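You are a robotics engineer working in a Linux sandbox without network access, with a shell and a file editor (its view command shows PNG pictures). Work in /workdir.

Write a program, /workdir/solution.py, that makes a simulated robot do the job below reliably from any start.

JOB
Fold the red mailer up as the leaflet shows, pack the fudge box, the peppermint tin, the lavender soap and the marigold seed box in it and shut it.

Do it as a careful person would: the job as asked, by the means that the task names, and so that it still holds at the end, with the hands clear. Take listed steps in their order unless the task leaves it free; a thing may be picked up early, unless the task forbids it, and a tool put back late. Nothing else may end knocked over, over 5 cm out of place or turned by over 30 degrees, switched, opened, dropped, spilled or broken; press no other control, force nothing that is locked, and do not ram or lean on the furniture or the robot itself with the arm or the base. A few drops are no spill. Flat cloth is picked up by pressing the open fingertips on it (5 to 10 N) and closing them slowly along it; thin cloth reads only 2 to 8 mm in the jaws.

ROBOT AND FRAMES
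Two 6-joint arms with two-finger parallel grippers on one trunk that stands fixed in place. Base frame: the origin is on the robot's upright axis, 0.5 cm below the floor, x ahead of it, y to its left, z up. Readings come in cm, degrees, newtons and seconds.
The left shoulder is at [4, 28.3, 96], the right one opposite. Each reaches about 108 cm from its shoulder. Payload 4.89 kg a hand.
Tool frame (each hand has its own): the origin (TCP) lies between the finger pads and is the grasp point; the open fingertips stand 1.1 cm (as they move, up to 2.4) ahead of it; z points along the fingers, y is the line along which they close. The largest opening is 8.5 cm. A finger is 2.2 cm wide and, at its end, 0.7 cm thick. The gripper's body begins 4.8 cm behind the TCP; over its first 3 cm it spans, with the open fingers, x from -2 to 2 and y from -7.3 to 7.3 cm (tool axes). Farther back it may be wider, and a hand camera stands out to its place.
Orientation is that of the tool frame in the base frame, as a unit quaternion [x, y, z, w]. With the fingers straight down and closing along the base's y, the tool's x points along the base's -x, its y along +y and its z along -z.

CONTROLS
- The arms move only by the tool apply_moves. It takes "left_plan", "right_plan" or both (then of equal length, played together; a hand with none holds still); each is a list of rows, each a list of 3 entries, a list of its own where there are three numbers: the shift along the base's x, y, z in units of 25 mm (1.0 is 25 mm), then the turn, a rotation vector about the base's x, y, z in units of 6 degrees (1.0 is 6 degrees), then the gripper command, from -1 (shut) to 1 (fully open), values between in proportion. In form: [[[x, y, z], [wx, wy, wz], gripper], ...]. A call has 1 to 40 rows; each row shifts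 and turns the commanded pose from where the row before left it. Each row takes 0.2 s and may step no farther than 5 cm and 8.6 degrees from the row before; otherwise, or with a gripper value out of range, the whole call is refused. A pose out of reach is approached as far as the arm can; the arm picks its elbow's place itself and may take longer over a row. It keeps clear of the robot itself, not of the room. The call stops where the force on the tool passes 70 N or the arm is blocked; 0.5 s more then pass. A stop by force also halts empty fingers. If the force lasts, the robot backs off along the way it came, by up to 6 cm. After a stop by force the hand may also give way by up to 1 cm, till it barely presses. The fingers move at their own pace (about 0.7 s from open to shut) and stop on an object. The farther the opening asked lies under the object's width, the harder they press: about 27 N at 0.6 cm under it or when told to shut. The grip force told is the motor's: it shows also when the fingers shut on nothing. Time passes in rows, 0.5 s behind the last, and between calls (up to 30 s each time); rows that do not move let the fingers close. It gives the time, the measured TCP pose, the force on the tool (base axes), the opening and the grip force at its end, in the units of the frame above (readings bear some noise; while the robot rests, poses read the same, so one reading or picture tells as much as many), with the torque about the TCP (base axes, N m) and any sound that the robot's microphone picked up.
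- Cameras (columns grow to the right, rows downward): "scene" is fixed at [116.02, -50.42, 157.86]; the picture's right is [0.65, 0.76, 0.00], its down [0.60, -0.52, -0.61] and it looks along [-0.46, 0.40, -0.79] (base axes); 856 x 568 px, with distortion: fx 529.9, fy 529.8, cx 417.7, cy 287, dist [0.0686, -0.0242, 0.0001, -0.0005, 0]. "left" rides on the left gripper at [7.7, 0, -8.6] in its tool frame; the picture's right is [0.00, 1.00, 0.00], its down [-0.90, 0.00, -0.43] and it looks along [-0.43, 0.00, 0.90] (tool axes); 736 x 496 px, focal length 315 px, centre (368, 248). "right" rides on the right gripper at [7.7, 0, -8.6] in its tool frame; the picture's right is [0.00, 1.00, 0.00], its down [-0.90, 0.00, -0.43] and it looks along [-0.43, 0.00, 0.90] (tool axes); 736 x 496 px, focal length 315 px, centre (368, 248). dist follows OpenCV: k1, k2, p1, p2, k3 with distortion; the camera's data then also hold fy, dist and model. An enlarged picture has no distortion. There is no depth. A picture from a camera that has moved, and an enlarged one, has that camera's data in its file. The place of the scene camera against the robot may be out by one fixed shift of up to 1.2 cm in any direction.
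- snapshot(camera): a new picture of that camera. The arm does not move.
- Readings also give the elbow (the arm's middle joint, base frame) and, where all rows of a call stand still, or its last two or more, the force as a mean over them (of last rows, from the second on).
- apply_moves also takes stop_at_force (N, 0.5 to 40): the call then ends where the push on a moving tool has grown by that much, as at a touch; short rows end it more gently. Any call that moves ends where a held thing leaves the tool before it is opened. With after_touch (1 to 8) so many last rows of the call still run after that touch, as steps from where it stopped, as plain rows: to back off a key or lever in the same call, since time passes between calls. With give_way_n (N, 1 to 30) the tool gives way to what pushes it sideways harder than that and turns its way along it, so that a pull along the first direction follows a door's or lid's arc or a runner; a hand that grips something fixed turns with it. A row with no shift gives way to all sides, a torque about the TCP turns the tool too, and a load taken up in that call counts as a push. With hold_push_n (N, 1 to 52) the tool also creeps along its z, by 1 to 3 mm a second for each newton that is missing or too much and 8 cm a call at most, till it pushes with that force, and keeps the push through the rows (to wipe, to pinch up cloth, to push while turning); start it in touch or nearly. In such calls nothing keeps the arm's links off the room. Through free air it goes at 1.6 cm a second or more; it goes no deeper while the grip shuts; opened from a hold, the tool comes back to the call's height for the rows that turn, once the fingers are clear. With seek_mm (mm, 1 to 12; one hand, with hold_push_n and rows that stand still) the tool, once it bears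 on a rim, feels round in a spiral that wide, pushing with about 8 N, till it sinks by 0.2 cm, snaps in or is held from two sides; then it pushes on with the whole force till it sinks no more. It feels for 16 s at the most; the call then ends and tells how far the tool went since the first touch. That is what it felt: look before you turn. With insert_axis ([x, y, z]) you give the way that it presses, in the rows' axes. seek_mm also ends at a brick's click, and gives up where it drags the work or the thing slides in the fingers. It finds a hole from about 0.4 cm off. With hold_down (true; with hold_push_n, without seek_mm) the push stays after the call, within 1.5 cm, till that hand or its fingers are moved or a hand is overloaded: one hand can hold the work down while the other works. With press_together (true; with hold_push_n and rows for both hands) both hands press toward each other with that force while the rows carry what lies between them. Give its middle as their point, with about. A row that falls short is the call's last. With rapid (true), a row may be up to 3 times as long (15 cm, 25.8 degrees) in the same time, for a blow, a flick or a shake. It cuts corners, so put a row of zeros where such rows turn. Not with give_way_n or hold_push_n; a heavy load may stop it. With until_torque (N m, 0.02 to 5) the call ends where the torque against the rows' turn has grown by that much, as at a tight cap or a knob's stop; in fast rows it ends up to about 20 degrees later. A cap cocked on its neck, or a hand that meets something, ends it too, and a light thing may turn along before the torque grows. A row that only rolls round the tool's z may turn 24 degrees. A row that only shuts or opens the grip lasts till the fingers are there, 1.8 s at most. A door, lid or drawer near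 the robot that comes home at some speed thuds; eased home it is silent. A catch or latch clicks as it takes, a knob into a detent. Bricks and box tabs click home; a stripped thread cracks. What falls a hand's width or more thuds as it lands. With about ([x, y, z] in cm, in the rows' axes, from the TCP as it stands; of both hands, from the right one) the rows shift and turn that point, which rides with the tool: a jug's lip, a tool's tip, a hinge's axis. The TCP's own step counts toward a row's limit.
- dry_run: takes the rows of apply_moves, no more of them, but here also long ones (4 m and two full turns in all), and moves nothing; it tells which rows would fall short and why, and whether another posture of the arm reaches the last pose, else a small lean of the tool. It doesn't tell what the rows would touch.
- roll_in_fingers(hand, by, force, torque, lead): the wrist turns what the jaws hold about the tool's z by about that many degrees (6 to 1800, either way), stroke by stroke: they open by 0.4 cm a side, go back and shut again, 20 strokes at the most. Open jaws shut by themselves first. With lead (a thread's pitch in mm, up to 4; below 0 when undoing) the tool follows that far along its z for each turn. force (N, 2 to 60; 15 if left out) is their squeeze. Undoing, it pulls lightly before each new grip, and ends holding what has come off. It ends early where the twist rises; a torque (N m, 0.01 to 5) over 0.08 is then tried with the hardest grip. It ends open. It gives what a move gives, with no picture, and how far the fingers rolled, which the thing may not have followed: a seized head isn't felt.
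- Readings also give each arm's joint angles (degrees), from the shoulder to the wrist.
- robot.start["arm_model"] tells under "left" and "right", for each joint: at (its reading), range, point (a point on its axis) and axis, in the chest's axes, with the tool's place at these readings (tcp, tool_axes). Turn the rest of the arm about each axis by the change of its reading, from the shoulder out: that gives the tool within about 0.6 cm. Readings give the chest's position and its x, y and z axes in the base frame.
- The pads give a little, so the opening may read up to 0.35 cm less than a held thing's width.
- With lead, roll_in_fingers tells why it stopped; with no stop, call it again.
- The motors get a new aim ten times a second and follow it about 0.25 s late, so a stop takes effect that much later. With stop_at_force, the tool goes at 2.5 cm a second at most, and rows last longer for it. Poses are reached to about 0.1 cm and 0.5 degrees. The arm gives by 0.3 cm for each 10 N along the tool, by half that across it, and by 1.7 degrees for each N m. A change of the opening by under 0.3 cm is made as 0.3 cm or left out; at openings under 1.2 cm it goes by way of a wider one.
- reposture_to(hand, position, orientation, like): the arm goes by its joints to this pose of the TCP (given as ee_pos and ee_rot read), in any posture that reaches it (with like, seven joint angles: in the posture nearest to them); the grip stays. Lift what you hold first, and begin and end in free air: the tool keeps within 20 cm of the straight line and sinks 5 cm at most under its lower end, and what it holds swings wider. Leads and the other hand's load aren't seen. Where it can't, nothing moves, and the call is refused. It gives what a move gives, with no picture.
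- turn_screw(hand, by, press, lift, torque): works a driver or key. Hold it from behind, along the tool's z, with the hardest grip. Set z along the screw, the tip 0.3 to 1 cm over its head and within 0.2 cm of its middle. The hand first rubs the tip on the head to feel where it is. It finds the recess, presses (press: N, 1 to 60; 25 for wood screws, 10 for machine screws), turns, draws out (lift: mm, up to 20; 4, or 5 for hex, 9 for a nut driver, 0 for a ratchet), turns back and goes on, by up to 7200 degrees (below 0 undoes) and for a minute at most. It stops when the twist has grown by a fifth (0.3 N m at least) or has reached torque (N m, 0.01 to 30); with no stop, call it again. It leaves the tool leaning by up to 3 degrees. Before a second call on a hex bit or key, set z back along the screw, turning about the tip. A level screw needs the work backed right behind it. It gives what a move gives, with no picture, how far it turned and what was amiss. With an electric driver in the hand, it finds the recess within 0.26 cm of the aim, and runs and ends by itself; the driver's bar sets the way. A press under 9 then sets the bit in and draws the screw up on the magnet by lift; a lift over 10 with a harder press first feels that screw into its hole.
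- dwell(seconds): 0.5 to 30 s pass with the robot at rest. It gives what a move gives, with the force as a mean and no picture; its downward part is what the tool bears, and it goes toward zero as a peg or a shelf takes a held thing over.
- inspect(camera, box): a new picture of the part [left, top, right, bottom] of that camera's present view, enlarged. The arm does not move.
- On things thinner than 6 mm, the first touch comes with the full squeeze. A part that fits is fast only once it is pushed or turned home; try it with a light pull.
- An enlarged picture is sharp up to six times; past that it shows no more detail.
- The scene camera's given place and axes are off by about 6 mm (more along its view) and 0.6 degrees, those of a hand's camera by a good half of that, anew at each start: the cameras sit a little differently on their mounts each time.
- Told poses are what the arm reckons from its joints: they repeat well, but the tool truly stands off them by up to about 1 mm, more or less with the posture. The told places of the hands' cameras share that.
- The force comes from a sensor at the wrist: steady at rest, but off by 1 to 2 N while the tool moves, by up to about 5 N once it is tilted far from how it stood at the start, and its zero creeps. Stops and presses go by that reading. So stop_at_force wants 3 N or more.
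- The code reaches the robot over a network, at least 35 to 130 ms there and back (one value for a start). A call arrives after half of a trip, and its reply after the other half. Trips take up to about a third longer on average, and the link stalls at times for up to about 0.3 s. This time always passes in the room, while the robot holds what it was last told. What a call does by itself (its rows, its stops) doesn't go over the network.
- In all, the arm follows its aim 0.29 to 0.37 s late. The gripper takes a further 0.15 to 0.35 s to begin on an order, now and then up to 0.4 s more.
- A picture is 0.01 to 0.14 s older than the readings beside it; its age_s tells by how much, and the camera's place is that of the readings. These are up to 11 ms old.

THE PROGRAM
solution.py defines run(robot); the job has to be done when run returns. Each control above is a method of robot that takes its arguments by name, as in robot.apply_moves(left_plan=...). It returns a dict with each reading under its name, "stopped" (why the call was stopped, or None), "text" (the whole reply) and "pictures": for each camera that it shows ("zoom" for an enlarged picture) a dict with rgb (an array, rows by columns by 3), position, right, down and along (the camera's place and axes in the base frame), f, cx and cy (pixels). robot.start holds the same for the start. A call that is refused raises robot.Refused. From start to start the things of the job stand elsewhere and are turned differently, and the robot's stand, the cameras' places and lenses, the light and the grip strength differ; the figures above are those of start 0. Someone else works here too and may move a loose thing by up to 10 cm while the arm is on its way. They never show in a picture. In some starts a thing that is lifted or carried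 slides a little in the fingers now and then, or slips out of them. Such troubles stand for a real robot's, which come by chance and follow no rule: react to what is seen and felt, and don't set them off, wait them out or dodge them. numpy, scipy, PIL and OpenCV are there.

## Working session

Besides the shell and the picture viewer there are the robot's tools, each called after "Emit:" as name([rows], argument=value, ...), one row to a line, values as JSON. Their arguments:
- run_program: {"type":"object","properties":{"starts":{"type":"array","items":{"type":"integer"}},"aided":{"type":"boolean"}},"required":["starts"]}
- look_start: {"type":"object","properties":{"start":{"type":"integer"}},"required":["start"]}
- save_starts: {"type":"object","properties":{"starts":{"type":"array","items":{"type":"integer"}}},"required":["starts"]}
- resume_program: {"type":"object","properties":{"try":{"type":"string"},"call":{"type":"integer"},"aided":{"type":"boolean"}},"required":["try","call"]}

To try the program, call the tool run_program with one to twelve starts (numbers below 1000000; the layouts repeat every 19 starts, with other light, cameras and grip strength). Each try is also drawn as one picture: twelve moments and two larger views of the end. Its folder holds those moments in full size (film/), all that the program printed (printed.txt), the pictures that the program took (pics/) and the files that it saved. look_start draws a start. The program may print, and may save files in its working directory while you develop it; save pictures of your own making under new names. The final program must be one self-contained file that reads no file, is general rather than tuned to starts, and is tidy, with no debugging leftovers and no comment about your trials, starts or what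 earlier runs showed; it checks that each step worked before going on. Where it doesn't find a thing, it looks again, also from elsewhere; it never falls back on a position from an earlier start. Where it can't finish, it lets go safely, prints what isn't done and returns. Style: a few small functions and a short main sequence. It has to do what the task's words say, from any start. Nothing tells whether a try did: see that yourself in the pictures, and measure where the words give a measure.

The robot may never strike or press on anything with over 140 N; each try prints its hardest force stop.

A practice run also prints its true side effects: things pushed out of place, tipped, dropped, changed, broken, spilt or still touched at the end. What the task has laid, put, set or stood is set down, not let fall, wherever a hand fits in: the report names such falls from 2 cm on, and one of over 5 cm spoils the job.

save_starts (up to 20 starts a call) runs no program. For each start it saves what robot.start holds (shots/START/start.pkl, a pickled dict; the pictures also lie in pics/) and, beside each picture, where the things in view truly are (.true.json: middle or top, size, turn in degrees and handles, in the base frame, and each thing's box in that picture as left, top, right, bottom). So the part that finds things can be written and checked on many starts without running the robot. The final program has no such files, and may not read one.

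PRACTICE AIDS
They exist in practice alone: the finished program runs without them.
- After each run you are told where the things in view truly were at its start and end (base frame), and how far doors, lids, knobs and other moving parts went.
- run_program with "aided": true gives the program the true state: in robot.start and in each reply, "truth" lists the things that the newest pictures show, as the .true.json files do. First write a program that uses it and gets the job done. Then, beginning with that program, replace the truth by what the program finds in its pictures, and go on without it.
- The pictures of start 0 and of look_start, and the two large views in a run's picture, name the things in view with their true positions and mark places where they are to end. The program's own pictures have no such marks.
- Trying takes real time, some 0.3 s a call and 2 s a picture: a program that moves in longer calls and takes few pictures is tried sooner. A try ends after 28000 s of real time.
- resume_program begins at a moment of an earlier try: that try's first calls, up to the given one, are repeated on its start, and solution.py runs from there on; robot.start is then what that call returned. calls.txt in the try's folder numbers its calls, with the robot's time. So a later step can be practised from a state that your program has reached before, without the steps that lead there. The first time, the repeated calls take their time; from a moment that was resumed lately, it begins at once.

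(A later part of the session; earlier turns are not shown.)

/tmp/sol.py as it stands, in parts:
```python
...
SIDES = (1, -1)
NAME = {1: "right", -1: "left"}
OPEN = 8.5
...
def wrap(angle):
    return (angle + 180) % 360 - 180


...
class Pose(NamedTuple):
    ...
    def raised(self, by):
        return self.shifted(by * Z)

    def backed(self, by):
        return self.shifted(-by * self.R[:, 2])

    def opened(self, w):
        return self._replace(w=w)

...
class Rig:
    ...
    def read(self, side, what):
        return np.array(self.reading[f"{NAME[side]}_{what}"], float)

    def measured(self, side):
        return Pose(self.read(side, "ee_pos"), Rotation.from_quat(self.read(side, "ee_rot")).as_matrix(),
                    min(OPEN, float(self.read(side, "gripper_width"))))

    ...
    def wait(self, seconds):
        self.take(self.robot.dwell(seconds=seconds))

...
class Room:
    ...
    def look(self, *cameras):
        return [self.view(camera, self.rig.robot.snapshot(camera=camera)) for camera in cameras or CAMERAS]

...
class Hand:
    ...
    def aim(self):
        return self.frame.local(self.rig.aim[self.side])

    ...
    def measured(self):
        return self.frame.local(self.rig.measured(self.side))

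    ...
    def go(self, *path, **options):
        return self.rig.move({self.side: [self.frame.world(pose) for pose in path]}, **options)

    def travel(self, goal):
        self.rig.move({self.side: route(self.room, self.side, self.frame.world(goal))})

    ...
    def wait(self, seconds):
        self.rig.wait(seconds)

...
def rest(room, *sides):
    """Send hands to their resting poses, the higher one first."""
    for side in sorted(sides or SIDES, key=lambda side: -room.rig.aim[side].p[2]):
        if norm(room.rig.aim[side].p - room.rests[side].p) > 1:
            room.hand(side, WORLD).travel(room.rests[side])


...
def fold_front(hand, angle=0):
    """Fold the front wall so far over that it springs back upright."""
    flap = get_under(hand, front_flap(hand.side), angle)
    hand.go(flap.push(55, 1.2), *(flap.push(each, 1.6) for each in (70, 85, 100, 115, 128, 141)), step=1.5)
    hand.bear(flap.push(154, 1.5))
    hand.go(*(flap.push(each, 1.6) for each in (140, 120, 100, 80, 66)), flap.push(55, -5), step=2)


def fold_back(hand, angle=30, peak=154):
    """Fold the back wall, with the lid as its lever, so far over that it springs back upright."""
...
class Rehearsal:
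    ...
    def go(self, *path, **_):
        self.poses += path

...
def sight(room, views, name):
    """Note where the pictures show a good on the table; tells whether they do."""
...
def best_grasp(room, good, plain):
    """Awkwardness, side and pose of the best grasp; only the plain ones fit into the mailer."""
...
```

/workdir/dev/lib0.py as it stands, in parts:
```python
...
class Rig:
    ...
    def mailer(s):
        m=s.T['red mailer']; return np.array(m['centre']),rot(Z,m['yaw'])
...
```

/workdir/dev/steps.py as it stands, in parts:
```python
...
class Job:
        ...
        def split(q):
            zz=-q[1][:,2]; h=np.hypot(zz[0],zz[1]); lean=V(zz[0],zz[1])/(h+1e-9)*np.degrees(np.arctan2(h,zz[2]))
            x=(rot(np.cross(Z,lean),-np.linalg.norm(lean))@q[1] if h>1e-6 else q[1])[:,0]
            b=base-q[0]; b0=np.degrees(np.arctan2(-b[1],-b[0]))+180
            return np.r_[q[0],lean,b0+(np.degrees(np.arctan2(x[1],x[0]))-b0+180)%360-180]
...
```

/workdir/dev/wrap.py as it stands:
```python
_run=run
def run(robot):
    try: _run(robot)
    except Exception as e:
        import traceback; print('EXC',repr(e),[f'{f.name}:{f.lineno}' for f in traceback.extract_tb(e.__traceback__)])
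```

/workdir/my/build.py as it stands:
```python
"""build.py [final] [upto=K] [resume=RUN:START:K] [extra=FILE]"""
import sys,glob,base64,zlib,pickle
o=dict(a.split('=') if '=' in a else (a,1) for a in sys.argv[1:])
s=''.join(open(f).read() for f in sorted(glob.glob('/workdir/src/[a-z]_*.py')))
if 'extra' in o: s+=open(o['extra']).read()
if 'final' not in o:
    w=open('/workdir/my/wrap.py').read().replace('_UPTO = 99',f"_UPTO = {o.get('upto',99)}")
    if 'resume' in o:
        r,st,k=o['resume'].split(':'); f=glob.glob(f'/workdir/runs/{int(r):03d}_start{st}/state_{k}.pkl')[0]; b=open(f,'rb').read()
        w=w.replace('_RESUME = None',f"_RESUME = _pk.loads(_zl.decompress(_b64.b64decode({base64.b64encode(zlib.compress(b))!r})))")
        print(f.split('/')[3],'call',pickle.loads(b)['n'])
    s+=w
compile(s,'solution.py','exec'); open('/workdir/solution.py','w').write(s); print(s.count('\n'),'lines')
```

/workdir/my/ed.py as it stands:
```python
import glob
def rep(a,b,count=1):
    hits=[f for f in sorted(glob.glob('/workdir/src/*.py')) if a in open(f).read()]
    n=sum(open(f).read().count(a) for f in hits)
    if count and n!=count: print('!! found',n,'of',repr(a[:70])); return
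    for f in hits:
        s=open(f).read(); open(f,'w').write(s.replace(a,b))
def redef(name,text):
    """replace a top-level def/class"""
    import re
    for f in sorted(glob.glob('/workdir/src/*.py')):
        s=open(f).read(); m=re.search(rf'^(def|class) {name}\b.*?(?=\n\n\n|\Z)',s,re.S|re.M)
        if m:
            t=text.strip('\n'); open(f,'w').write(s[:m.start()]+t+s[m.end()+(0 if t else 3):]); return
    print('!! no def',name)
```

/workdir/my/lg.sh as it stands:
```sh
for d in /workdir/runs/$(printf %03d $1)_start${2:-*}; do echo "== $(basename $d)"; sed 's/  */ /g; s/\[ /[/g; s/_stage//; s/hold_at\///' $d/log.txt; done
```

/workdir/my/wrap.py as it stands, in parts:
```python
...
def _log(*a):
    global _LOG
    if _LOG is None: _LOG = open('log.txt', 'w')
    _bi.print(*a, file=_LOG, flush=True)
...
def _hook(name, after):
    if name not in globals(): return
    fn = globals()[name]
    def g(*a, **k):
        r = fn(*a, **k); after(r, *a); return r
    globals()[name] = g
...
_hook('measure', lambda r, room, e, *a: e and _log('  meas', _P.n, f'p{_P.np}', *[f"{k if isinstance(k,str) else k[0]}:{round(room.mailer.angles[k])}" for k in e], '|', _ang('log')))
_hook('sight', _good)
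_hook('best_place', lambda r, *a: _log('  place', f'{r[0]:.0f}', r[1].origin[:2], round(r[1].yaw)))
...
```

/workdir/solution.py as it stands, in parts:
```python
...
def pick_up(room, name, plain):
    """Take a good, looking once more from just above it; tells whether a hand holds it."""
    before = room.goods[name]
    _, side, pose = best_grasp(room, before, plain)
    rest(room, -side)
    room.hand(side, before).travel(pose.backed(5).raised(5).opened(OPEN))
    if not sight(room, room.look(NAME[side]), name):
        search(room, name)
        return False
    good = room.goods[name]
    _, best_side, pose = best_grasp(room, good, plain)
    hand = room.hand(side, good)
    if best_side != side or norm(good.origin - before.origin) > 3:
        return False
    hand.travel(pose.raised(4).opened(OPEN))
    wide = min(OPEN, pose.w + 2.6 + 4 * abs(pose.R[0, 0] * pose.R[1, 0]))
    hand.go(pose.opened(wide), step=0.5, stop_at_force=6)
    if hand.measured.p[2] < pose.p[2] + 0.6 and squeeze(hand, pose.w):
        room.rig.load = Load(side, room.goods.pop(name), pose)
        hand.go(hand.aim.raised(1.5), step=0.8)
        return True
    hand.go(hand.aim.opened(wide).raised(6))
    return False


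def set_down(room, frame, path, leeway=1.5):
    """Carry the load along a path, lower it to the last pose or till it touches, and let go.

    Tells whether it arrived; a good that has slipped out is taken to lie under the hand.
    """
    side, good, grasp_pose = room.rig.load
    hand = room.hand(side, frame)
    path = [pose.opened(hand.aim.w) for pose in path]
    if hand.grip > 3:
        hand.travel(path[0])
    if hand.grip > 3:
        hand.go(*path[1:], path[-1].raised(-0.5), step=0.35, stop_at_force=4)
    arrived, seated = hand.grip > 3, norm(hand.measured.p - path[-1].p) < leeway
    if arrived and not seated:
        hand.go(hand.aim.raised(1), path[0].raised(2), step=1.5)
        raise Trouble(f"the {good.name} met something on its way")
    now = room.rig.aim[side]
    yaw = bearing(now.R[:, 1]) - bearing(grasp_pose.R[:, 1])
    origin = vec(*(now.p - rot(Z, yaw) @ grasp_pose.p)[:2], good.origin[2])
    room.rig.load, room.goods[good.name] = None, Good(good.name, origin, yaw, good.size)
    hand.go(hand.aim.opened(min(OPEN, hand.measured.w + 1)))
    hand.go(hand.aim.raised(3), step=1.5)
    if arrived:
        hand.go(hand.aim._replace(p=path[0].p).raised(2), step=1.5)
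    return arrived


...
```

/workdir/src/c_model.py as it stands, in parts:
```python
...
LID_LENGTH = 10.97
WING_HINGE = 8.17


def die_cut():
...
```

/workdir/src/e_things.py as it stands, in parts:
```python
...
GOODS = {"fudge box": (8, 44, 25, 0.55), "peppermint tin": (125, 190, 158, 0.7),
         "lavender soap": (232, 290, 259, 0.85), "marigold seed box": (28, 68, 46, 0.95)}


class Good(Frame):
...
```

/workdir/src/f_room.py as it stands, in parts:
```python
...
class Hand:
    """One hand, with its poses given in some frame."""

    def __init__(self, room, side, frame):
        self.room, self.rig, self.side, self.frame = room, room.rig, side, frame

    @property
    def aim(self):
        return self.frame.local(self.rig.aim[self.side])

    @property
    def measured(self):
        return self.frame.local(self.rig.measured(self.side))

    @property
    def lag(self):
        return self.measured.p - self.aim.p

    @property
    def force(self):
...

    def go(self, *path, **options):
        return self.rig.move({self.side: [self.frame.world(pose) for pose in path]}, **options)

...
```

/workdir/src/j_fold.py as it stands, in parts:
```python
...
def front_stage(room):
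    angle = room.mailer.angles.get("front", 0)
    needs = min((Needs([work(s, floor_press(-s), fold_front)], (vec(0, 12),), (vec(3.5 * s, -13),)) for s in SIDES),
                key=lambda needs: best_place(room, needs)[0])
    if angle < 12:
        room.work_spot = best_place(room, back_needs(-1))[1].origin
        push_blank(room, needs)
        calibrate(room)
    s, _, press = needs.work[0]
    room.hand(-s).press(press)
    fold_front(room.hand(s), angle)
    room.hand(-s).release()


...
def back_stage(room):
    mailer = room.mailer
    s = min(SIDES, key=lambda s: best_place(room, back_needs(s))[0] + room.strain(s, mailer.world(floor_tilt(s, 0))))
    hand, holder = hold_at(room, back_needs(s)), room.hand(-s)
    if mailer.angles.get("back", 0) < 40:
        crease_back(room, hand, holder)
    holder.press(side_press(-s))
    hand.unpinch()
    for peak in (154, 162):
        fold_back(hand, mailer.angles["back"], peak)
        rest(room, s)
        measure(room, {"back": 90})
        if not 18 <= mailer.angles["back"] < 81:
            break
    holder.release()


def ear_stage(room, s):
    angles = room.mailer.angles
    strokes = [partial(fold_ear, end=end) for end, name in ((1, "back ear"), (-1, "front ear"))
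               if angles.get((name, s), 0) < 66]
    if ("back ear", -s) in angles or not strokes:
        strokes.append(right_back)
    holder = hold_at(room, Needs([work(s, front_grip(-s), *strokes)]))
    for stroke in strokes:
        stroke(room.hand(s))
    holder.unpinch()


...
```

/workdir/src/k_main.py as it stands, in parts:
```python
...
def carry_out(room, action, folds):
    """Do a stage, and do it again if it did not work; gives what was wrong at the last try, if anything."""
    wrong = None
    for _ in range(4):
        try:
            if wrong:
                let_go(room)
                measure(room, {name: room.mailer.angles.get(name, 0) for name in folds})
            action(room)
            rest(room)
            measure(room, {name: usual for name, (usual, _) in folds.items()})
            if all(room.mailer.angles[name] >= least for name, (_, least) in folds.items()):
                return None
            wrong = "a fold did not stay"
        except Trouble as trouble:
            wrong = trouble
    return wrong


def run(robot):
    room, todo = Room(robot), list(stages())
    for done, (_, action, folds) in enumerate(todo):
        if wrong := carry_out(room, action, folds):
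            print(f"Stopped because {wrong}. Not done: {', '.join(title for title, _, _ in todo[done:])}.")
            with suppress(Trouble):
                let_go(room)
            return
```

```bash
cd /workdir && for s in 2 10 14 1; do sh my/lg.sh 36 $s | grep -E "==|sight p([7-9]|[1-9][0-9]) "; done; grep -h "sight p[0-9][0-9]" runs/033_*/log.txt | cut -c1-120; grep -m1 "pinch " runs/036_start9/trace.txt | cut -c1-50; grep  "/pinch " runs/036_start9/trace.txt | sed -n 2p | cut -c1-150; grep -h "pick_up " runs/033_start0/trace.txt | cut -c1-160 | head -8
```

```text
== 036_start2
 sight p7 laven True [91.4 -32.1] 267 e[-3. 3.] 1 ds[-0.7 -0.2 -0. ] tilt0
== 036_start10
 sight p7 peppe True [47.8 -8. ] 82 e[3. -2.] 0 ds[-0.7 -0.1 0.1] tilt0
 sight p8 laven True [89.3 -4.9] 30 e[3. 0.] -0 ds[-0.2 -0.3 -0.2] tilt0
== 036_start14
 sight p7 fudge True [46.6 -18.3] 8 e[-1. -0.] 1 ds[-0.2 -0.1 -0.2] tilt0
 sight p8 peppe True [57. -20.6] 172 e[-1. -1.] -0 ds[-0.5 -0.1 0.2] tilt0
== 036_start1
  sight p55 peppe True [30.1  8.9] 126 e[1. 1.] 0 ds[-0.7 -0.1  0.1] tilt0
  sight p140 fudge True [ 27.8 -10.2] 25 e[-2.  0.] 0 ds[-0.3 -0.1 -0.1] tilt0
  sight p144 peppe True [69.9  1.1] 147 e[-0. -0.] 1 ds[-0.5 -0.2  0.1] tilt0
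  sight p148 laven True [108.4 -22.7] 117 e[0. 7.] 1 ds[ 0.1 -0.3 -0.2] tilt0
  sight p149 laven True [ 92.4 -25.5] 192 e[ 4. -0.] -1 ds[-0.2 -0.  -0.2] tilt0
  sight p155 laven True [ 81.4 -23.7] 196 e[-0.  2.] 1 ds[-0.1 -0.  -0.2] tilt0
  sight p156 laven True [ 81.9 -23.8] 197 e[ 4. -0.] -0 ds[-0.2 -0.  -0.2] tilt0
  sight p160 marig True [ 97.7 -14.1] 145 e[3. 0.] 0 ds[-0.3  0.1 -0. ] tilt0
  sight p161 marig True [ 93.9 -14.9] 18 e[-2. -0.] 0 ds[-0.3  0.1 -0. ] tilt0
  sight p10 peppe True [41.8 19.4] 60 e[ 2. -0.] 0 ds[-0.4 -0.   0. ] tilt0
  sight p11 laven True [ 88.9 -14.5] 101 e[-4. -3.] 0 ds[-0.3 -0.1 -0. ] tilt0
96 back_stage/hold_at/pinch l[-4.3 -5.8  5.5] F[-1
97 back_stage/hold_at/pinch l[-4.3 -5.8  5.5] F[ 0 -1  1] w0.28 g38 r[ 26.6 -10.1  39.5] F[-1  1 -1] w8.53 e[-1  0  1] -0 fw=88
17 wall_stage/push_blank/clear_zone/move_aside/pick_up l[-29.1  10.4   2.9] F[-1  1  0] w6.32 r[-14.  -44.8  39.5] F[0 1 0] w8.49 e[1 1 1] 0 
18 wall_stage/push_blank/clear_zone/move_aside/pick_up l[-29.1  10.4   2.9] F[-2  1  0] w3.81 r[-14.  -44.8  39.5] F[0 1 0] w8.49 e[1 1 1] 0 
19 wall_stage/push_blank/clear_zone/move_aside/pick_up l[-29.1  10.4   4.4] F[-1  0 -2] w3.81 r[-14.  -44.8  39.5] F[0 0 0] w8.49 e[1 1 1] 0 
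138 ear_stage/hold_at/clear_zone/move_aside/pick_up l[-22.1 -19.4   2.9] F[ 0 -1 -1] w6.32 r[ 33.7 -14.3  39.6] F[-1  0  0] w8.53 e[1 0 1] 0 
139 ear_stage/hold_at/clear_zone/move_aside/pick_up l[-22.1 -19.4   2.9] F[ 0  0 -1] w3.81 r[ 33.7 -14.3  39.6] F[-1  0  0] w8.53 e[1 0 1] 0 
140 ear_stage/hold_at/clear_zone/move_aside/pick_up l[-22.2 -19.4   4.4] F[-1 -1 -1] w3.81 r[ 33.7 -14.3  39.6] F[-1  0  0] w8.53 e[1 0 1] 0 
379 pack/pick_up l[-13.8 -26.2   2.9] F[ 0  0 -2] w6.91 r[ 20.8 -40.2  39.4] F[-1  1  0] w8.53 e[ 1 -1  1] -0 
380 pack/pick_up l[-13.8 -26.2   3. ] F[ 0  0 -1] w4.28 r[ 20.8 -40.2  39.4] F[-1  0  0] w8.53 e[ 1 -1  1] -0 
```

```bash
cd /workdir && cat > /tmp/x.py <<'EOF'
def exp(room, name):
    for _ in range(3):
        _, side, pose = best_grasp(room, room.goods[name], False)
        rest(room, -side)
        room.hand(side, room.goods[name]).travel(pose.backed(5).raised(5).opened(OPEN))
        sight(room, room.look(NAME[side]), name)
        good = room.goods[name]
        _, best_side, pose = best_grasp(room, good, False)
        if best_side != side: continue
        hand = room.hand(side, good)
        hand.travel(pose.raised(4).opened(OPEN))
        hand.go(pose.opened(min(OPEN, pose.w + 2.6)), step=1)
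        out = []
        for u in (.33, .33, .45, .55, .65, .8, 1, .33):
            hand.go(pose.opened(pose.w - u))
            o = f"{u}:{hand.measured.w}/{room.rig.read(side, 'grasp_force'):.0f}"
            room.rig.wait(2)
            o2 = f"{u}:{hand.measured.w}/{room.rig.read(side, 'grasp_force'):.0f}"
            out.append(o + ('>' + o2.split(':')[1] if o2.split('/')[0] != o.split('/')[0] else ''))
            hand.go(pose.opened(min(OPEN, pose.w + 2)))
        _log('G', name[:5], _P.T[name]['size'], round(pose.w, 2), *out)
        hand.go(hand.aim.raised(8))
        break
_st = stages
def stages():
    yield next(_st())
    for n in GOODS: yield 'e', partial(exp, name=n), {}
EOF
python3 my/build.py extra=/tmp/x.py
```

```text
1830 lines
```

Emit:
run_program(starts=[9,2,10], aided=true)

```text
start 9: the program ran to its end; ended at 273 s after 133 calls; force stops 0; side effects: gift fudge broken; gift seeds broken; picture: runs/037_start9/film.png
truly, at the start (base frame, cm): red mailer middle [70.5, -40.2, 74.7], turned -123.0 degrees; fudge box middle [79.7, 3.7, 75.6], turned 54.0 degrees; red mailer inside top [70.8, -40.4, 74.8], turned -123.0 degrees; peppermint tin middle [75.8, -5.4, 75.5], turned -6.0 degrees; lavender soap middle [73.3, -66.4, 75.5], turned -54.0 degrees; marigold seed box middle [71.6, -81.5, 75.4], turned -171.0 degrees; red mailer right inner wall middle [59.8, -56.4, 74.7], turned to 0.0 degrees (shut 90.0, open 0.0); red mailer right wall top middle [61.7, -53.6, 74.7], turned to 0.0 degrees (shut 90.0, open 0.0); red mailer right front ear middle [56.9, -45.1, 74.7], turned to -0.0 degrees (shut 90.0, open 0.0); red mailer right outer wall middle [63.6, -50.7, 74.7], turned to -0.0 degrees (shut 90.0,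 open 0.0); red mailer right back ear middle [71.4, -54.6, 74.7], turned to 0.0 degrees (shut 90.0, open 0.0); red mailer left front ear middle [69.5, -25.9, 74.7], turned to -0.0 degrees (shut 90.0, open 0.0); red mailer front wall middle [63.1, -35.4, 74.7], turned to 0.0 degrees (shut 90.0, open 0.0)
truly, at the end (base frame, cm): red mailer middle [70.5, -40.2, 74.7], turned -123.0 degrees; fudge box middle [79.4, 4.0, 75.6], turned 55.0 degrees; red mailer inside top [70.8, -40.4, 74.8], turned -123.0 degrees; peppermint tin middle [75.8, -5.4, 75.5], turned -10.0 degrees; lavender soap middle [72.9, -66.6, 75.5], turned -66.0 degrees; marigold seed box middle [71.6, -81.4, 75.4], turned -170.0 degrees; red mailer right front ear middle [56.9, -45.1, 74.7], turned to -0.0 degrees (shut 90.0, open 0.0); red mailer right outer wall middle [63.6, -50.7, 74.7], turned to -0.0 degrees (shut 90.0, open 0.0); red mailer right wall top middle [61.7, -53.6, 74.7], turned to 0.0 degrees (shut 90.0, open 0.0); red mailer front wall middle [63.1, -35.4, 74.7], turned to 0.0 degrees (shut 90.0, open 0.0); red mailer right inner wall middle [59.8, -56.4, 74.7], turned to 0.0 degrees (shut 90.0, open 0.0)
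truly, parts that move: red mailer right inner wall turns from 90 (shut) to 0 (open) degrees: 0 at the start, 0 to 0 on the way, 0 at the end; red mailer right wall top turns from 90 (shut) to 0 (open) degrees: 0 at the start, 0 to 0 on the way, 0 at the end; red mailer right front ear turns from 90 (shut) to 0 (open) degrees: -0 at the start, -0 to -0 on the way, -0 at the end; red mailer right outer wall turns from 90 (shut) to 0 (open) degrees: -0 at the start, -0 to -0 on the way, -0 at the end; red mailer right back ear turns from 90 (shut) to 0 (open) degrees: 0 at the start, 0 to 0 on the way, 0 at the end; red mailer left front ear turns from 90 (shut) to 0 (open) degrees: -0 at the start, -0 to -0 on the way, -0 at the end; red mailer front wall turns from 90 (shut) to 0 (open) degrees: 0 at the start, 0 to 0 on the way, 0 at the end; red mailer back wall turns from 90 (shut) to 0 (open) degrees: -0 at the start, -0 to -0 on the way, -0 at the end

start 2: the program ran to its end; ended at 277 s after 133 calls; force stops 0; side effects: gift seeds broken; picture: runs/037_start2/film.png
truly, at the start (base frame, cm): red mailer middle [69.4, -14.2, 74.6], turned -43.0 degrees; fudge box middle [42.9, 11.1, 75.5], turned 129.0 degrees; red mailer inside top [69.7, -13.9, 74.8], turned -43.0 degrees; peppermint tin middle [68.3, 14.9, 75.3], turned -149.0 degrees; lavender soap middle [91.8, -31.8, 75.4], turned -92.0 degrees; marigold seed box middle [103.8, -39.2, 75.4], turned 35.0 degrees; red mailer front wall middle [63.4, -20.6, 74.6], turned to 0.0 degrees (shut 90.0, open 0.0); red mailer right front ear middle [71.9, -28.4, 74.6], turned to -0.0 degrees (shut 90.0, open 0.0); red mailer left front ear middle [55.1, -12.7, 74.6], turned to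 -0.0 degrees (shut 90.0, open 0.0); red mailer right outer wall middle [78.5, -22.8, 74.6], turned to -0.0 degrees (shut 90.0, open 0.0); red mailer right wall top middle [81.1, -25.2, 74.6], turned to 0.0 degrees (shut 90.0, open 0.0); red mailer right inner wall middle [83.6, -27.5, 74.6], turned to 0.0 degrees (shut 90.0, open 0.0); red mailer left lid wing middle [73.7, 5.7, 74.6], turned to 0.0 degrees (shut 90.0, open 0.0); red mailer left back ear middle [66.9, 0.0, 74.6], turned to 0.0 degrees (shut 90.0, open 0.0); red mailer left inner wall middle [55.2, -1.0, 74.6], turned to 0.0 degrees (shut 90.0, open 0.0); red mailer left outer wall middle [60.3, -5.7, 74.6], turned to -0.0 degrees (shut 90.0, open 0.0)
truly, at the end (base frame, cm): red mailer middle [69.4, -14.2, 74.6], turned -43.0 degrees; fudge box middle [41.1, 2.5, 75.5], turned 127.0 degrees; red mailer inside top [69.7, -13.9, 74.8], turned -43.0 degrees; peppermint tin middle [68.2, 15.0, 75.3], turned -149.0 degrees; lavender soap middle [91.5, -31.8, 75.4], turned -93.0 degrees; marigold seed box middle [103.8, -39.0, 75.4], turned 35.0 degrees
truly, parts that move: red mailer front wall turns from 90 (shut) to 0 (open) degrees: 0 at the start, 0 to 0 on the way, 0 at the end; red mailer right front ear turns from 90 (shut) to 0 (open) degrees: -0 at the start, -0 to -0 on the way, 0 at the end; red mailer left front ear turns from 90 (shut) to 0 (open) degrees: -0 at the start, -0 to -0 on the way, -0 at the end; red mailer right outer wall turns from 90 (shut) to 0 (open) degrees: -0 at the start, -0 to -0 on the way, 0 at the end; red mailer right wall top turns from 90 (shut) to 0 (open) degrees: 0 at the start, 0 to 0 on the way, -0 at the end; red mailer right inner wall turns from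 90 (shut) to 0 (open) degrees: 0 at the start, 0 to 0 on the way, -0 at the end; red mailer left lid wing turns from 90 (shut) to 0 (open) degrees: 0 at the start, 0 to 0 on the way, 0 at the end; red mailer left back ear turns from 90 (shut) to 0 (open) degrees: 0 at the start, 0 to 0 on the way, 0 at the end

start 10: the program ran to its end; ended at 274 s after 133 calls; force stops 0; side effects: gift fudge broken; gift seeds broken; picture: runs/037_start10/film.png
truly, at the start (base frame, cm): red mailer middle [72.3, 3.9, 74.3], turned 18.0 degrees; fudge box middle [39.7, -0.9, 75.2], turned -174.0 degrees; red mailer inside top [72.1, 4.3, 74.5], turned 18.0 degrees; peppermint tin middle [48.1, -7.7, 75.1], turned 82.0 degrees; lavender soap middle [89.6, -4.7, 75.2], turned -150.0 degrees; marigold seed box middle [101.8, 13.1, 75.1], turned 48.0 degrees; mailer leaflet middle [65.7, 44.1, 87.5], turned 2.0 degrees; red mailer left lid wing middle [56.8, 17.2, 74.3], turned to 0.0 degrees (shut 90.0, open 0.0); red mailer tuck flap middle [64.2, 28.3, 74.3], turned to -0.0 degrees (shut 90.0, open 0.0); red mailer lid middle [66.8, 20.4, 74.3], turned to -0.0 degrees (shut 90.0, open 0.0); red mailer left back ear middle [58.6, 8.5, 74.3], turned to 0.0 degrees (shut 90.0, open 0.0); red mailer back wall middle [69.5, 12.3, 74.3], turned to -0.0 degrees (shut 90.0, open 0.0); red mailer right lid wing middle [76.8, 23.8, 74.3], turned to 0.0 degrees (shut 90.0, open 0.0); red mailer left outer wall middle [60.4, -0.1, 74.3], turned to -0.0 degrees (shut 90.0, open 0.0); red mailer left wall top middle [57.1, -1.1, 74.3], turned to 0.0 degrees (shut 90.0, open 0.0); red mailer right back ear middle [80.5, 15.7, 74.3], turned to 0.0 degrees (shut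 90.0, open 0.0)
truly, at the end (base frame, cm): red mailer middle [72.1, 4.1, 74.4], turned 19.0 degrees; fudge box middle [39.7, -0.6, 75.2], turned -174.0 degrees; red mailer inside top [72.0, 4.5, 74.5], turned 19.0 degrees; peppermint tin middle [47.7, -7.6, 75.1], turned 82.0 degrees; lavender soap middle [89.4, -4.2, 75.2], turned -150.0 degrees; marigold seed box middle [101.8, 12.8, 75.1], turned 48.0 degrees; mailer leaflet middle [65.7, 44.1, 87.5], turned 2.0 degrees; red mailer tuck flap middle [63.8, 28.4, 74.3], turned to 0.0 degrees (shut 90.0, open 0.0)
truly, parts that move: red mailer left lid wing turns from 90 (shut) to 0 (open) degrees: 0 at the start, 0 to 0 on the way, 0 at the end; red mailer tuck flap turns from 90 (shut) to 0 (open) degrees: -0 at the start, -0 to -0 on the way, 0 at the end; red mailer lid turns from 90 (shut) to 0 (open) degrees: -0 at the start, -0 to -0 on the way, -0 at the end; red mailer left back ear turns from 90 (shut) to 0 (open) degrees: 0 at the start, 0 to 0 on the way, 0 at the end; red mailer back wall turns from 90 (shut) to 0 (open) degrees: -0 at the start, -0 to -0 on the way, -0 at the end; red mailer right lid wing turns from 90 (shut) to 0 (open) degrees: 0 at the start, 0 to 0 on the way, 0 at the end; red mailer left outer wall turns from 90 (shut) to 0 (open) degrees: -0 at the start, -0 to -0 on the way, -0 at the end; red mailer left wall top turns from 90 (shut) to 0 (open) degrees: 0 at the start, 0 to 0 on the way, 0 at the end
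```

```bash
cd /workdir && sh my/lg.sh 37 | grep -E "==|^G|heard|EXC|TROU"
```

```text
== 037_start10
 30 exp heard: crack
G fudge [7.5, 4.5, 2.0] 4.28 0.33:4.2/13 0.33:4.2/12 0.45:4.12/15 0.55:4.03/16 0.65:3.89/17 0.8:3.75/18 1:3.56/21 0.33:4.0/0
G peppe [6.5, 4.2, 1.8] 4.06 0.33:4.2/29 0.33:4.2/29 0.45:4.2/35 0.55:4.2/47 0.65:4.2/58 0.8:4.2/48 1:4.2/59 0.33:4.2/29
G laven [7.0, 4.4, 2.1] 4.31 0.33:4.45/29 0.33:4.45/29 0.45:4.45/35 0.55:4.45/48 0.65:4.45/43 0.8:4.4/59 1:4.4/60 0.33:4.45/29
 123 exp heard: crack
G marig [6.0, 4.0, 1.8] 5.82 0.33:5.8/18 0.33:5.8/16 0.45:5.63/17 0.55:5.63/17 0.65:5.52/18 0.8:5.4/20 1:5.24/23 0.33:5.52/0
== 037_start2
G fudge [6.6, 3.9, 2.1] 3.83 0.33:3.52/0 0.33:3.52/0 0.45:3.43/0 0.55:3.32/0 0.65:3.25/0 0.8:3.04/0 1:2.84/0 0.33:3.52/0
G peppe [6.1, 3.9, 1.7] 3.74 0.33:3.93/46 0.33:3.93/46 0.45:3.93/61 0.55:3.93/78 0.65:3.93/78 0.8:3.93/64 1:3.93/80 0.33:3.93/47
G laven [6.9, 4.4, 1.9] 4.15 0.33:4.4/47 0.33:4.4/47 0.45:4.4/62 0.55:4.4/79 0.65:4.4/64 0.8:4.4/72 1:4.4/80 0.33:4.4/47
 123 exp heard: crack
G marig [5.9, 3.9, 1.9] 3.8 0.33:3.84/29 0.33:3.84/32 0.45:3.81/41 0.55:3.76/42 0.65:3.72/45 0.8:3.49/36 1:3.43/48 0.33:3.52/2
== 037_start9
 30 exp heard: crack
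G fudge [7.1, 4.2, 2.1] 4.16 0.33:4.03/7 0.33:4.0/8 0.45:3.91/8 0.55:3.81/9 0.65:3.72/9 0.8:3.63/11 1:3.41/12 0.33:3.84/0
G peppe [6.7, 4.3, 1.9] 3.9 0.33:4.31/34 0.33:4.28/33 0.45:4.28/42 0.55:4.28/35 0.65:4.28/38 0.8:4.28/43 1:4.28/43 0.33:4.28/34
G laven [7.1, 4.5, 2.0] 4.39 0.33:4.53/21 0.33:4.53/21 0.45:4.53/25 0.55:4.53/26 0.65:4.53/34 0.8:4.53/42 1:4.53/43 0.33:4.53/20
 117 exp heard: crack
G marig [5.8, 3.9, 1.7] 3.73 0.33:3.69/8 0.33:3.63/8 0.45:3.53/10 0.55:3.44/10 0.65:3.35/10>3.41/10 0.8:3.25/11 1:3.04/13 0.33:3.41/0
```

```bash
cd /workdir && cat > /tmp/e2.py <<'EOF'
import sys; sys.path.insert(0,'/workdir/my')
from ed import *
redef('squeeze','''
def squeeze(hand, name, width):
    """Close the jaws in small steps till they press lightly; tells whether they found something."""
    for opening in np.arange(width - (0.18 if name in CARTONS else 0.4), 1, -0.31):
        hand.go(hand.aim.opened(opening))
        hand.wait(1)
        if hand.grip > 3.5:
            return True
    return False
''')
rep('squeeze(hand, pose.w)','squeeze(hand, name, pose.w)')
rep('''"marigold seed box": (28, 68, 46, 0.95)}
''','''"marigold seed box": (28, 68, 46, 0.95)}
CARTONS = ("fudge box", "marigold seed box")
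''')
rep('''    def go(self, *path, **options):
        return self.rig.move''','''    @property
    def holding(self):
        return self.grip > 1.2

    def go(self, *path, **options):
        return self.rig.move''')
rep('hand.grip > 3:','hand.holding:',3)
rep('hand.grip > 3,','hand.holding,')
rep('''if ("back ear", -s) in angles or not strokes:''','''if angles["back ear", -s] > 45 or not strokes:''')
rep('''if angles.get((name, s), 0) < 66]''','''if angles[name, s] < 66]''')
rep('''    fold_front(room.hand(s), angle)
''','''    fold_front(room.hand(s), angle)
    room.mailer.angles.update({("front ear", k): EARS_BENT_OUT for k in SIDES})
''')
rep('''        fold_back(hand, mailer.angles["back"], peak)
''','''        fold_back(hand, mailer.angles["back"], peak)
        mailer.angles.update({("back ear", k): EARS_BENT_OUT for k in SIDES})
''')
rep('''WING_HINGE = 8.17
''','''WING_HINGE = 8.17
EARS_BENT_OUT = -33  # The side flaps push a wall's ears back while that wall is folded far over.
''')
rep('''        except Trouble as trouble:
            wrong = trouble''','''        except (Trouble, room.rig.robot.Refused) as trouble:
            wrong = trouble''')
rep('suppress(Trouble)','suppress(Trouble, robot.Refused)')
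s=open('/workdir/my/wrap.py').read()
s=s.replace('''_hook('sight', _good)''','''def _dump(r, room, e):
    if e: _pk.dump(dict(np=_P.np, e=e, aim={s: tuple(p) for s, p in room.rig.aim.items()}, errors=room.errors, mailer=vars(room.mailer), leaflet=vars(room.leaflet),
                        true={n: t['now'] for n, t in _P.T.items() if 'now' in t}), open(f'meas_{_P.n:03d}.pkl', 'wb'))
_hook('measure', _dump)
_hook('sight', _good)''')
open('/workdir/my/wrap.py','w').write(s)
EOF
python3 /tmp/e2.py; python3 my/build.py
```

```text
1816 lines
```

Emit:
run_program(starts=[9,1,10,55], aided=true)

```text
start 9: the program ran to its end; ended at 739 s after 361 calls; force stops 0; side effects: gift fudge broken; picture: runs/038_start9/film.png
truly, at the start (base frame, cm): red mailer middle [70.5, -40.2, 74.7], turned -123.0 degrees; fudge box middle [79.7, 3.7, 75.6], turned 54.0 degrees; red mailer inside top [70.8, -40.4, 74.8], turned -123.0 degrees; peppermint tin middle [75.8, -5.4, 75.5], turned -6.0 degrees; lavender soap middle [73.3, -66.4, 75.5], turned -54.0 degrees; marigold seed box middle [71.6, -81.5, 75.4], turned -171.0 degrees; red mailer right inner wall middle [59.8, -56.4, 74.7], turned to 0.0 degrees (shut 90.0, open 0.0); red mailer right wall top middle [61.7, -53.6, 74.7], turned to 0.0 degrees (shut 90.0, open 0.0); red mailer right front ear middle [56.9, -45.1, 74.7], turned to -0.0 degrees (shut 90.0, open 0.0); red mailer right outer wall middle [63.6, -50.7, 74.7], turned to -0.0 degrees (shut 90.0, open 0.0); red mailer right back ear middle [71.4, -54.6, 74.7], turned to 0.0 degrees (shut 90.0, open 0.0); red mailer left front ear middle [69.5, -25.9, 74.7], turned to -0.0 degrees (shut 90.0, open 0.0); red mailer front wall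 middle [63.1, -35.4, 74.7], turned to 0.0 degrees (shut 90.0, open 0.0)
truly, at the end (base frame, cm): red mailer middle [72.1, -5.4, 74.7], turned -80.0 degrees; fudge box middle [85.7, -74.9, 75.6], turned -22.0 degrees; red mailer inside top [72.5, -5.4, 74.8], turned -80.0 degrees; peppermint tin middle [59.9, -75.0, 75.5], turned -32.0 degrees; lavender soap middle [73.3, -66.4, 75.5], turned -54.0 degrees; marigold seed box middle [71.6, -81.5, 75.4], turned -171.0 degrees
truly, parts that move: red mailer right inner wall turns from 90 (shut) to 0 (open) degrees: 0 at the start, 0 to 76.3 on the way, 42.1 at the end; red mailer right wall top turns from 90 (shut) to 0 (open) degrees: 0 at the start, -0.3 to 94.3 on the way, 55.7 at the end; red mailer right front ear turns from 90 (shut) to 0 (open) degrees: -0 at the start, -61.2 to 161.8 on the way, 86.1 at the end; red mailer right outer wall turns from 90 (shut) to 0 (open) degrees: -0 at the start, -0.3 to 90.4 on the way, 42.5 at the end; red mailer right back ear turns from 90 (shut) to 0 (open) degrees: 0 at the start, -52.4 to 140.8 on the way, 82.4 at the end; red mailer left front ear turns from 90 (shut) to 0 (open) degrees: -0 at the start, -61.2 to 160.4 on the way, 92.7 at the end; red mailer front wall turns from 90 (shut) to 0 (open) degrees: 0 at the start, 0 to 155.8 on the way, 90.3 at the end; red mailer back wall turns from 90 (shut) to 0 (open) degrees: -0 at the start, -0 to 154.6 on the way, 86.9 at the end
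Stopped because the jaws read 4.28 cm on 3 layers of card. Not done: locking the right side, locking the left side, the right lid wing, the left lid wing, the tuck flap, packing the fudge box, packing the peppermint tin, packing the lavender soap, packing the marigold seed box, shutting the lid.

start 1: the program ran to its end; ended at 704 s after 410 calls; force stops 0; side effects: none; picture: runs/038_start1/film.png
truly, at the start (base frame, cm): red mailer middle [72.5, -5.5, 73.9], turned -10.0 degrees; fudge box middle [33.3, 6.1, 74.8], turned 86.0 degrees; red mailer inside top [72.6, -5.1, 74.0], turned -10.0 degrees; peppermint tin middle [44.1, -11.5, 74.7], turned 99.0 degrees; lavender soap middle [96.2, 6.9, 74.8], turned 144.0 degrees; marigold seed box middle [103.5, -3.6, 74.7], turned 76.0 degrees; mailer leaflet middle [74.1, 36.5, 87.0], turned -6.0 degrees; red mailer left front ear middle [59.6, -12.0, 73.9], turned to -0.0 degrees (shut 90.0, open 0.0); red mailer left lid wing middle [65.2, 13.6, 73.9], turned to 0.0 degrees (shut 90.0, open 0.0); red mailer tuck flap middle [77.0, 19.8, 73.9], turned to -0.0 degrees (shut 90.0, open 0.0); red mailer front wall middle [70.9, -14.1, 73.9], turned to 0.0 degrees (shut 90.0, open 0.0); red mailer lid middle [75.6, 11.7, 73.9], turned to -0.0 degrees (shut 90.0, open 0.0); red mailer left back ear middle [62.7, 5.1, 73.9], turned to 0.0 degrees (shut 90.0, open 0.0); red mailer left outer wall middle [60.2, -3.3, 73.9], turned to -0.0 degrees (shut 90.0, open 0.0); red mailer back wall middle [74.0, 3.2, 73.9], turned to -0.0 degrees (shut 90.0, open 0.0); red mailer left wall top middle [56.7, -2.7, 73.9], turned to 0.0 degrees (shut 90.0, open 0.0)
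truly, at the end (base frame, cm): red mailer middle [56.8, 0.0, 73.9], turned -69.0 degrees; fudge box middle [31.9, -8.8, 74.8], turned 117.0 degrees; red mailer inside top [57.2, 0.1, 74.0], turned -69.0 degrees; peppermint tin middle [44.1, -11.5, 74.7], turned 99.0 degrees; lavender soap middle [96.2, 6.9, 74.8], turned 144.0 degrees; marigold seed box middle [103.5, -3.6, 74.7], turned 76.0 degrees; mailer leaflet middle [74.1, 36.5, 87.0], turned -6.0 degrees; red mailer left lid wing middle [60.4, 12.6, 85.5], turned to 0.2 degrees (shut 90.0, open 0.0); red mailer left inner wall middle [50.9, 15.4, 80.9], turned to 1.3 degrees (shut 90.0, open 0.0)
truly, parts that move: red mailer left front ear turns from 90 (shut) to 0 (open) degrees: -0 at the start, -58 to 156.9 on the way, 90.4 at the end; red mailer left lid wing turns from 90 (shut) to 0 (open) degrees: 0 at the start, 0 to 0.2 on the way, 0.2 at the end; red mailer tuck flap turns from 90 (shut) to 0 (open) degrees: -0 at the start, -0 to 2.1 on the way, 1 at the end; red mailer front wall turns from 90 (shut) to 0 (open) degrees: 0 at the start, 0 to 154.8 on the way, 89.9 at the end; red mailer lid turns from 90 (shut) to 0 (open) degrees: -0 at the start, -0 to 8.7 on the way, 0.8 at the end; red mailer left back ear turns from 90 (shut) to 0 (open) degrees: 0 at the start, -18.4 to 145.5 on the way, 83.5 at the end; red mailer left outer wall turns from 90 (shut) to 0 (open) degrees: -0 at the start, -0 to 86 on the way, 43.4 at the end; red mailer back wall turns from 90 (shut) to 0 (open) degrees: -0 at the start, -0 to 146 on the way, 78.8 at the end
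Stopped because the tabs did not click home. Not done: locking the right side, locking the left side, the right lid wing, the left lid wing, the tuck flap, packing the fudge box, packing the peppermint tin, packing the lavender soap, packing the marigold seed box, shutting the lid.

start 10: the program ran to its end; ended at 1112 s after 571 calls; force stops 0; side effects: none; picture: runs/038_start10/film.png
truly, at the start (base frame, cm): red mailer middle [72.3, 3.9, 74.3], turned 18.0 degrees; fudge box middle [39.7, -0.9, 75.2], turned -174.0 degrees; red mailer inside top [72.1, 4.3, 74.5], turned 18.0 degrees; peppermint tin middle [48.1, -7.7, 75.1], turned 82.0 degrees; lavender soap middle [89.6, -4.7, 75.2], turned -150.0 degrees; marigold seed box middle [101.8, 13.1, 75.1], turned 48.0 degrees; mailer leaflet middle [65.7, 44.1, 87.5], turned 2.0 degrees; red mailer left lid wing middle [56.8, 17.2, 74.3], turned to 0.0 degrees (shut 90.0, open 0.0); red mailer tuck flap middle [64.2, 28.3, 74.3], turned to -0.0 degrees (shut 90.0, open 0.0); red mailer lid middle [66.8, 20.4, 74.3], turned to -0.0 degrees (shut 90.0, open 0.0); red mailer left back ear middle [58.6, 8.5, 74.3], turned to 0.0 degrees (shut 90.0, open 0.0); red mailer back wall middle [69.5, 12.3, 74.3], turned to -0.0 degrees (shut 90.0, open 0.0); red mailer right lid wing middle [76.8, 23.8, 74.3], turned to 0.0 degrees (shut 90.0, open 0.0); red mailer left outer wall middle [60.4, -0.1, 74.3], turned to -0.0 degrees (shut 90.0, open 0.0); red mailer left wall top middle [57.1, -1.1, 74.3], turned to 0.0 degrees (shut 90.0, open 0.0); red mailer right back ear middle [80.5, 15.7, 74.3], turned to 0.0 degrees (shut 90.0, open 0.0)
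truly, at the end (base frame, cm): red mailer middle [54.3, 0.8, 74.3], turned -38.0 degrees; mailer leaflet middle [65.9, 45.8, 87.5], turned 4.0 degrees
truly, parts that move: red mailer left lid wing turns from 90 (shut) to 0 (open) degrees: 0 at the start, 0 to 151.9 on the way, 88 at the end; red mailer tuck flap turns from 90 (shut) to 0 (open) degrees: -0 at the start, -0 to 115.3 on the way, 88.5 at the end; red mailer lid turns from 90 (shut) to 0 (open) degrees: -0 at the start, -10.4 to 91.1 on the way, 91.1 at the end; red mailer left back ear turns from 90 (shut) to 0 (open) degrees: 0 at the start, -66.2 to 141.7 on the way, 89.5 at the end; red mailer back wall turns from 90 (shut) to 0 (open) degrees: -0 at the start, -0 to 158.7 on the way, 91.1 at the end; red mailer right lid wing turns from 90 (shut) to 0 (open) degrees: 0 at the start, 0 to 155.8 on the way, 89.1 at the end; red mailer left outer wall turns from 90 (shut) to 0 (open) degrees: -0 at the start, -0 to 90.4 on the way, 89.6 at the end; red mailer left wall top turns from 90 (shut) to 0 (open) degrees: 0 at the start, -0.1 to 98.1 on the way, 94.5 at the end

start 55: the program ran to its end; ended at 704 s after 401 calls; force stops 0; side effects: none; picture: runs/038_start55/film.png
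truly, at the start (base frame, cm): red mailer middle [54.5, 0.7, 73.8], turned -109.0 degrees; fudge box middle [34.1, -12.2, 74.6], turned 161.0 degrees; red mailer inside top [54.8, 0.6, 74.0], turned -109.0 degrees; peppermint tin middle [37.5, 14.6, 74.5], turned 40.0 degrees; lavender soap middle [94.4, 14.3, 74.7], turned -48.0 degrees; marigold seed box middle [105.2, -10.5, 74.5], turned 95.0 degrees; mailer leaflet middle [72.0, 36.1, 86.9], turned -4.0 degrees; red mailer left inner wall middle [60.8, 19.0, 73.8], turned to 0.0 degrees (shut 90.0, open 0.0); red mailer left wall top middle [59.7, 15.8, 73.8], turned to 0.0 degrees (shut 90.0, open 0.0); red mailer right inner wall middle [48.1, -17.7, 73.8], turned to -0.0 degrees (shut 90.0, open 0.0); red mailer left outer wall middle [58.6, 12.5, 73.8], turned to -0.0 degrees (shut 90.0, open 0.0); red mailer left front ear middle [50.0, 14.4, 73.8], turned to -0.0 degrees (shut 90.0, open 0.0); red mailer right back ear middle [58.9, -13.0, 73.8], turned to 0.0 degrees (shut 90.0, open 0.0); red mailer right wall top middle [49.2, -14.4, 73.8], turned to -0.0 degrees (shut 90.0, open 0.0); red mailer right lid wing middle [67.5, -15.0, 73.8], turned to 0.0 degrees (shut 90.0, open 0.0); red mailer right outer wall middle [50.4, -11.1, 73.8], turned to -0.0 degrees (shut 90.0, open 0.0)
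truly, at the end (base frame, cm): red mailer middle [56.7, 0.4, 73.8], turned -57.0 degrees; fudge box middle [34.1, -12.2, 74.6], turned 161.0 degrees; red mailer inside top [57.1, 0.6, 74.0], turned -57.0 degrees; peppermint tin middle [32.1, 23.0, 74.5], turned 68.0 degrees; lavender soap middle [94.4, 14.3, 74.7], turned -48.0 degrees; marigold seed box middle [105.2, -10.5, 74.5], turned 95.0 degrees; mailer leaflet middle [72.0, 36.1, 86.9], turned -4.0 degrees; red mailer left lid wing middle [58.8, 14.2, 85.1], turned to 0.1 degrees (shut 90.0, open 0.0); red mailer left inner wall middle [47.5, 14.6, 80.4], turned to 1.0 degrees (shut 90.0, open 0.0)
truly, parts that move: red mailer left inner wall turns from 90 (shut) to 0 (open) degrees: 0 at the start, 0 to 10 on the way, 1 at the end; red mailer left wall top turns from 90 (shut) to 0 (open) degrees: 0 at the start, 0 to 10.8 on the way, 1 at the end; red mailer right inner wall turns from 90 (shut) to 0 (open) degrees: -0 at the start, -0 to 124.4 on the way, 67.9 at the end; red mailer left outer wall turns from 90 (shut) to 0 (open) degrees: -0 at the start, -0 to 86.3 on the way, 40.2 at the end; red mailer left front ear turns from 90 (shut) to 0 (open) degrees: -0 at the start, -60.1 to 156.8 on the way, 89.7 at the end; red mailer right back ear turns from 90 (shut) to 0 (open) degrees: 0 at the start, -21.8 to 141.5 on the way, 78.6 at the end; red mailer right wall top turns from 90 (shut) to 0 (open) degrees: -0 at the start, -0.3 to 73 on the way, 35.8 at the end; red mailer right lid wing turns from 90 (shut) to 0 (open) degrees: 0 at the start, 0 to 0.2 on the way, 0.2 at the end
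Stopped because the tabs did not click home. Not done: locking the right side, locking the left side, the right lid wing, the left lid wing, the tuck flap, packing the fudge box, packing the peppermint tin, packing the lavender soap, packing the marigold seed box, shutting the lid.
```

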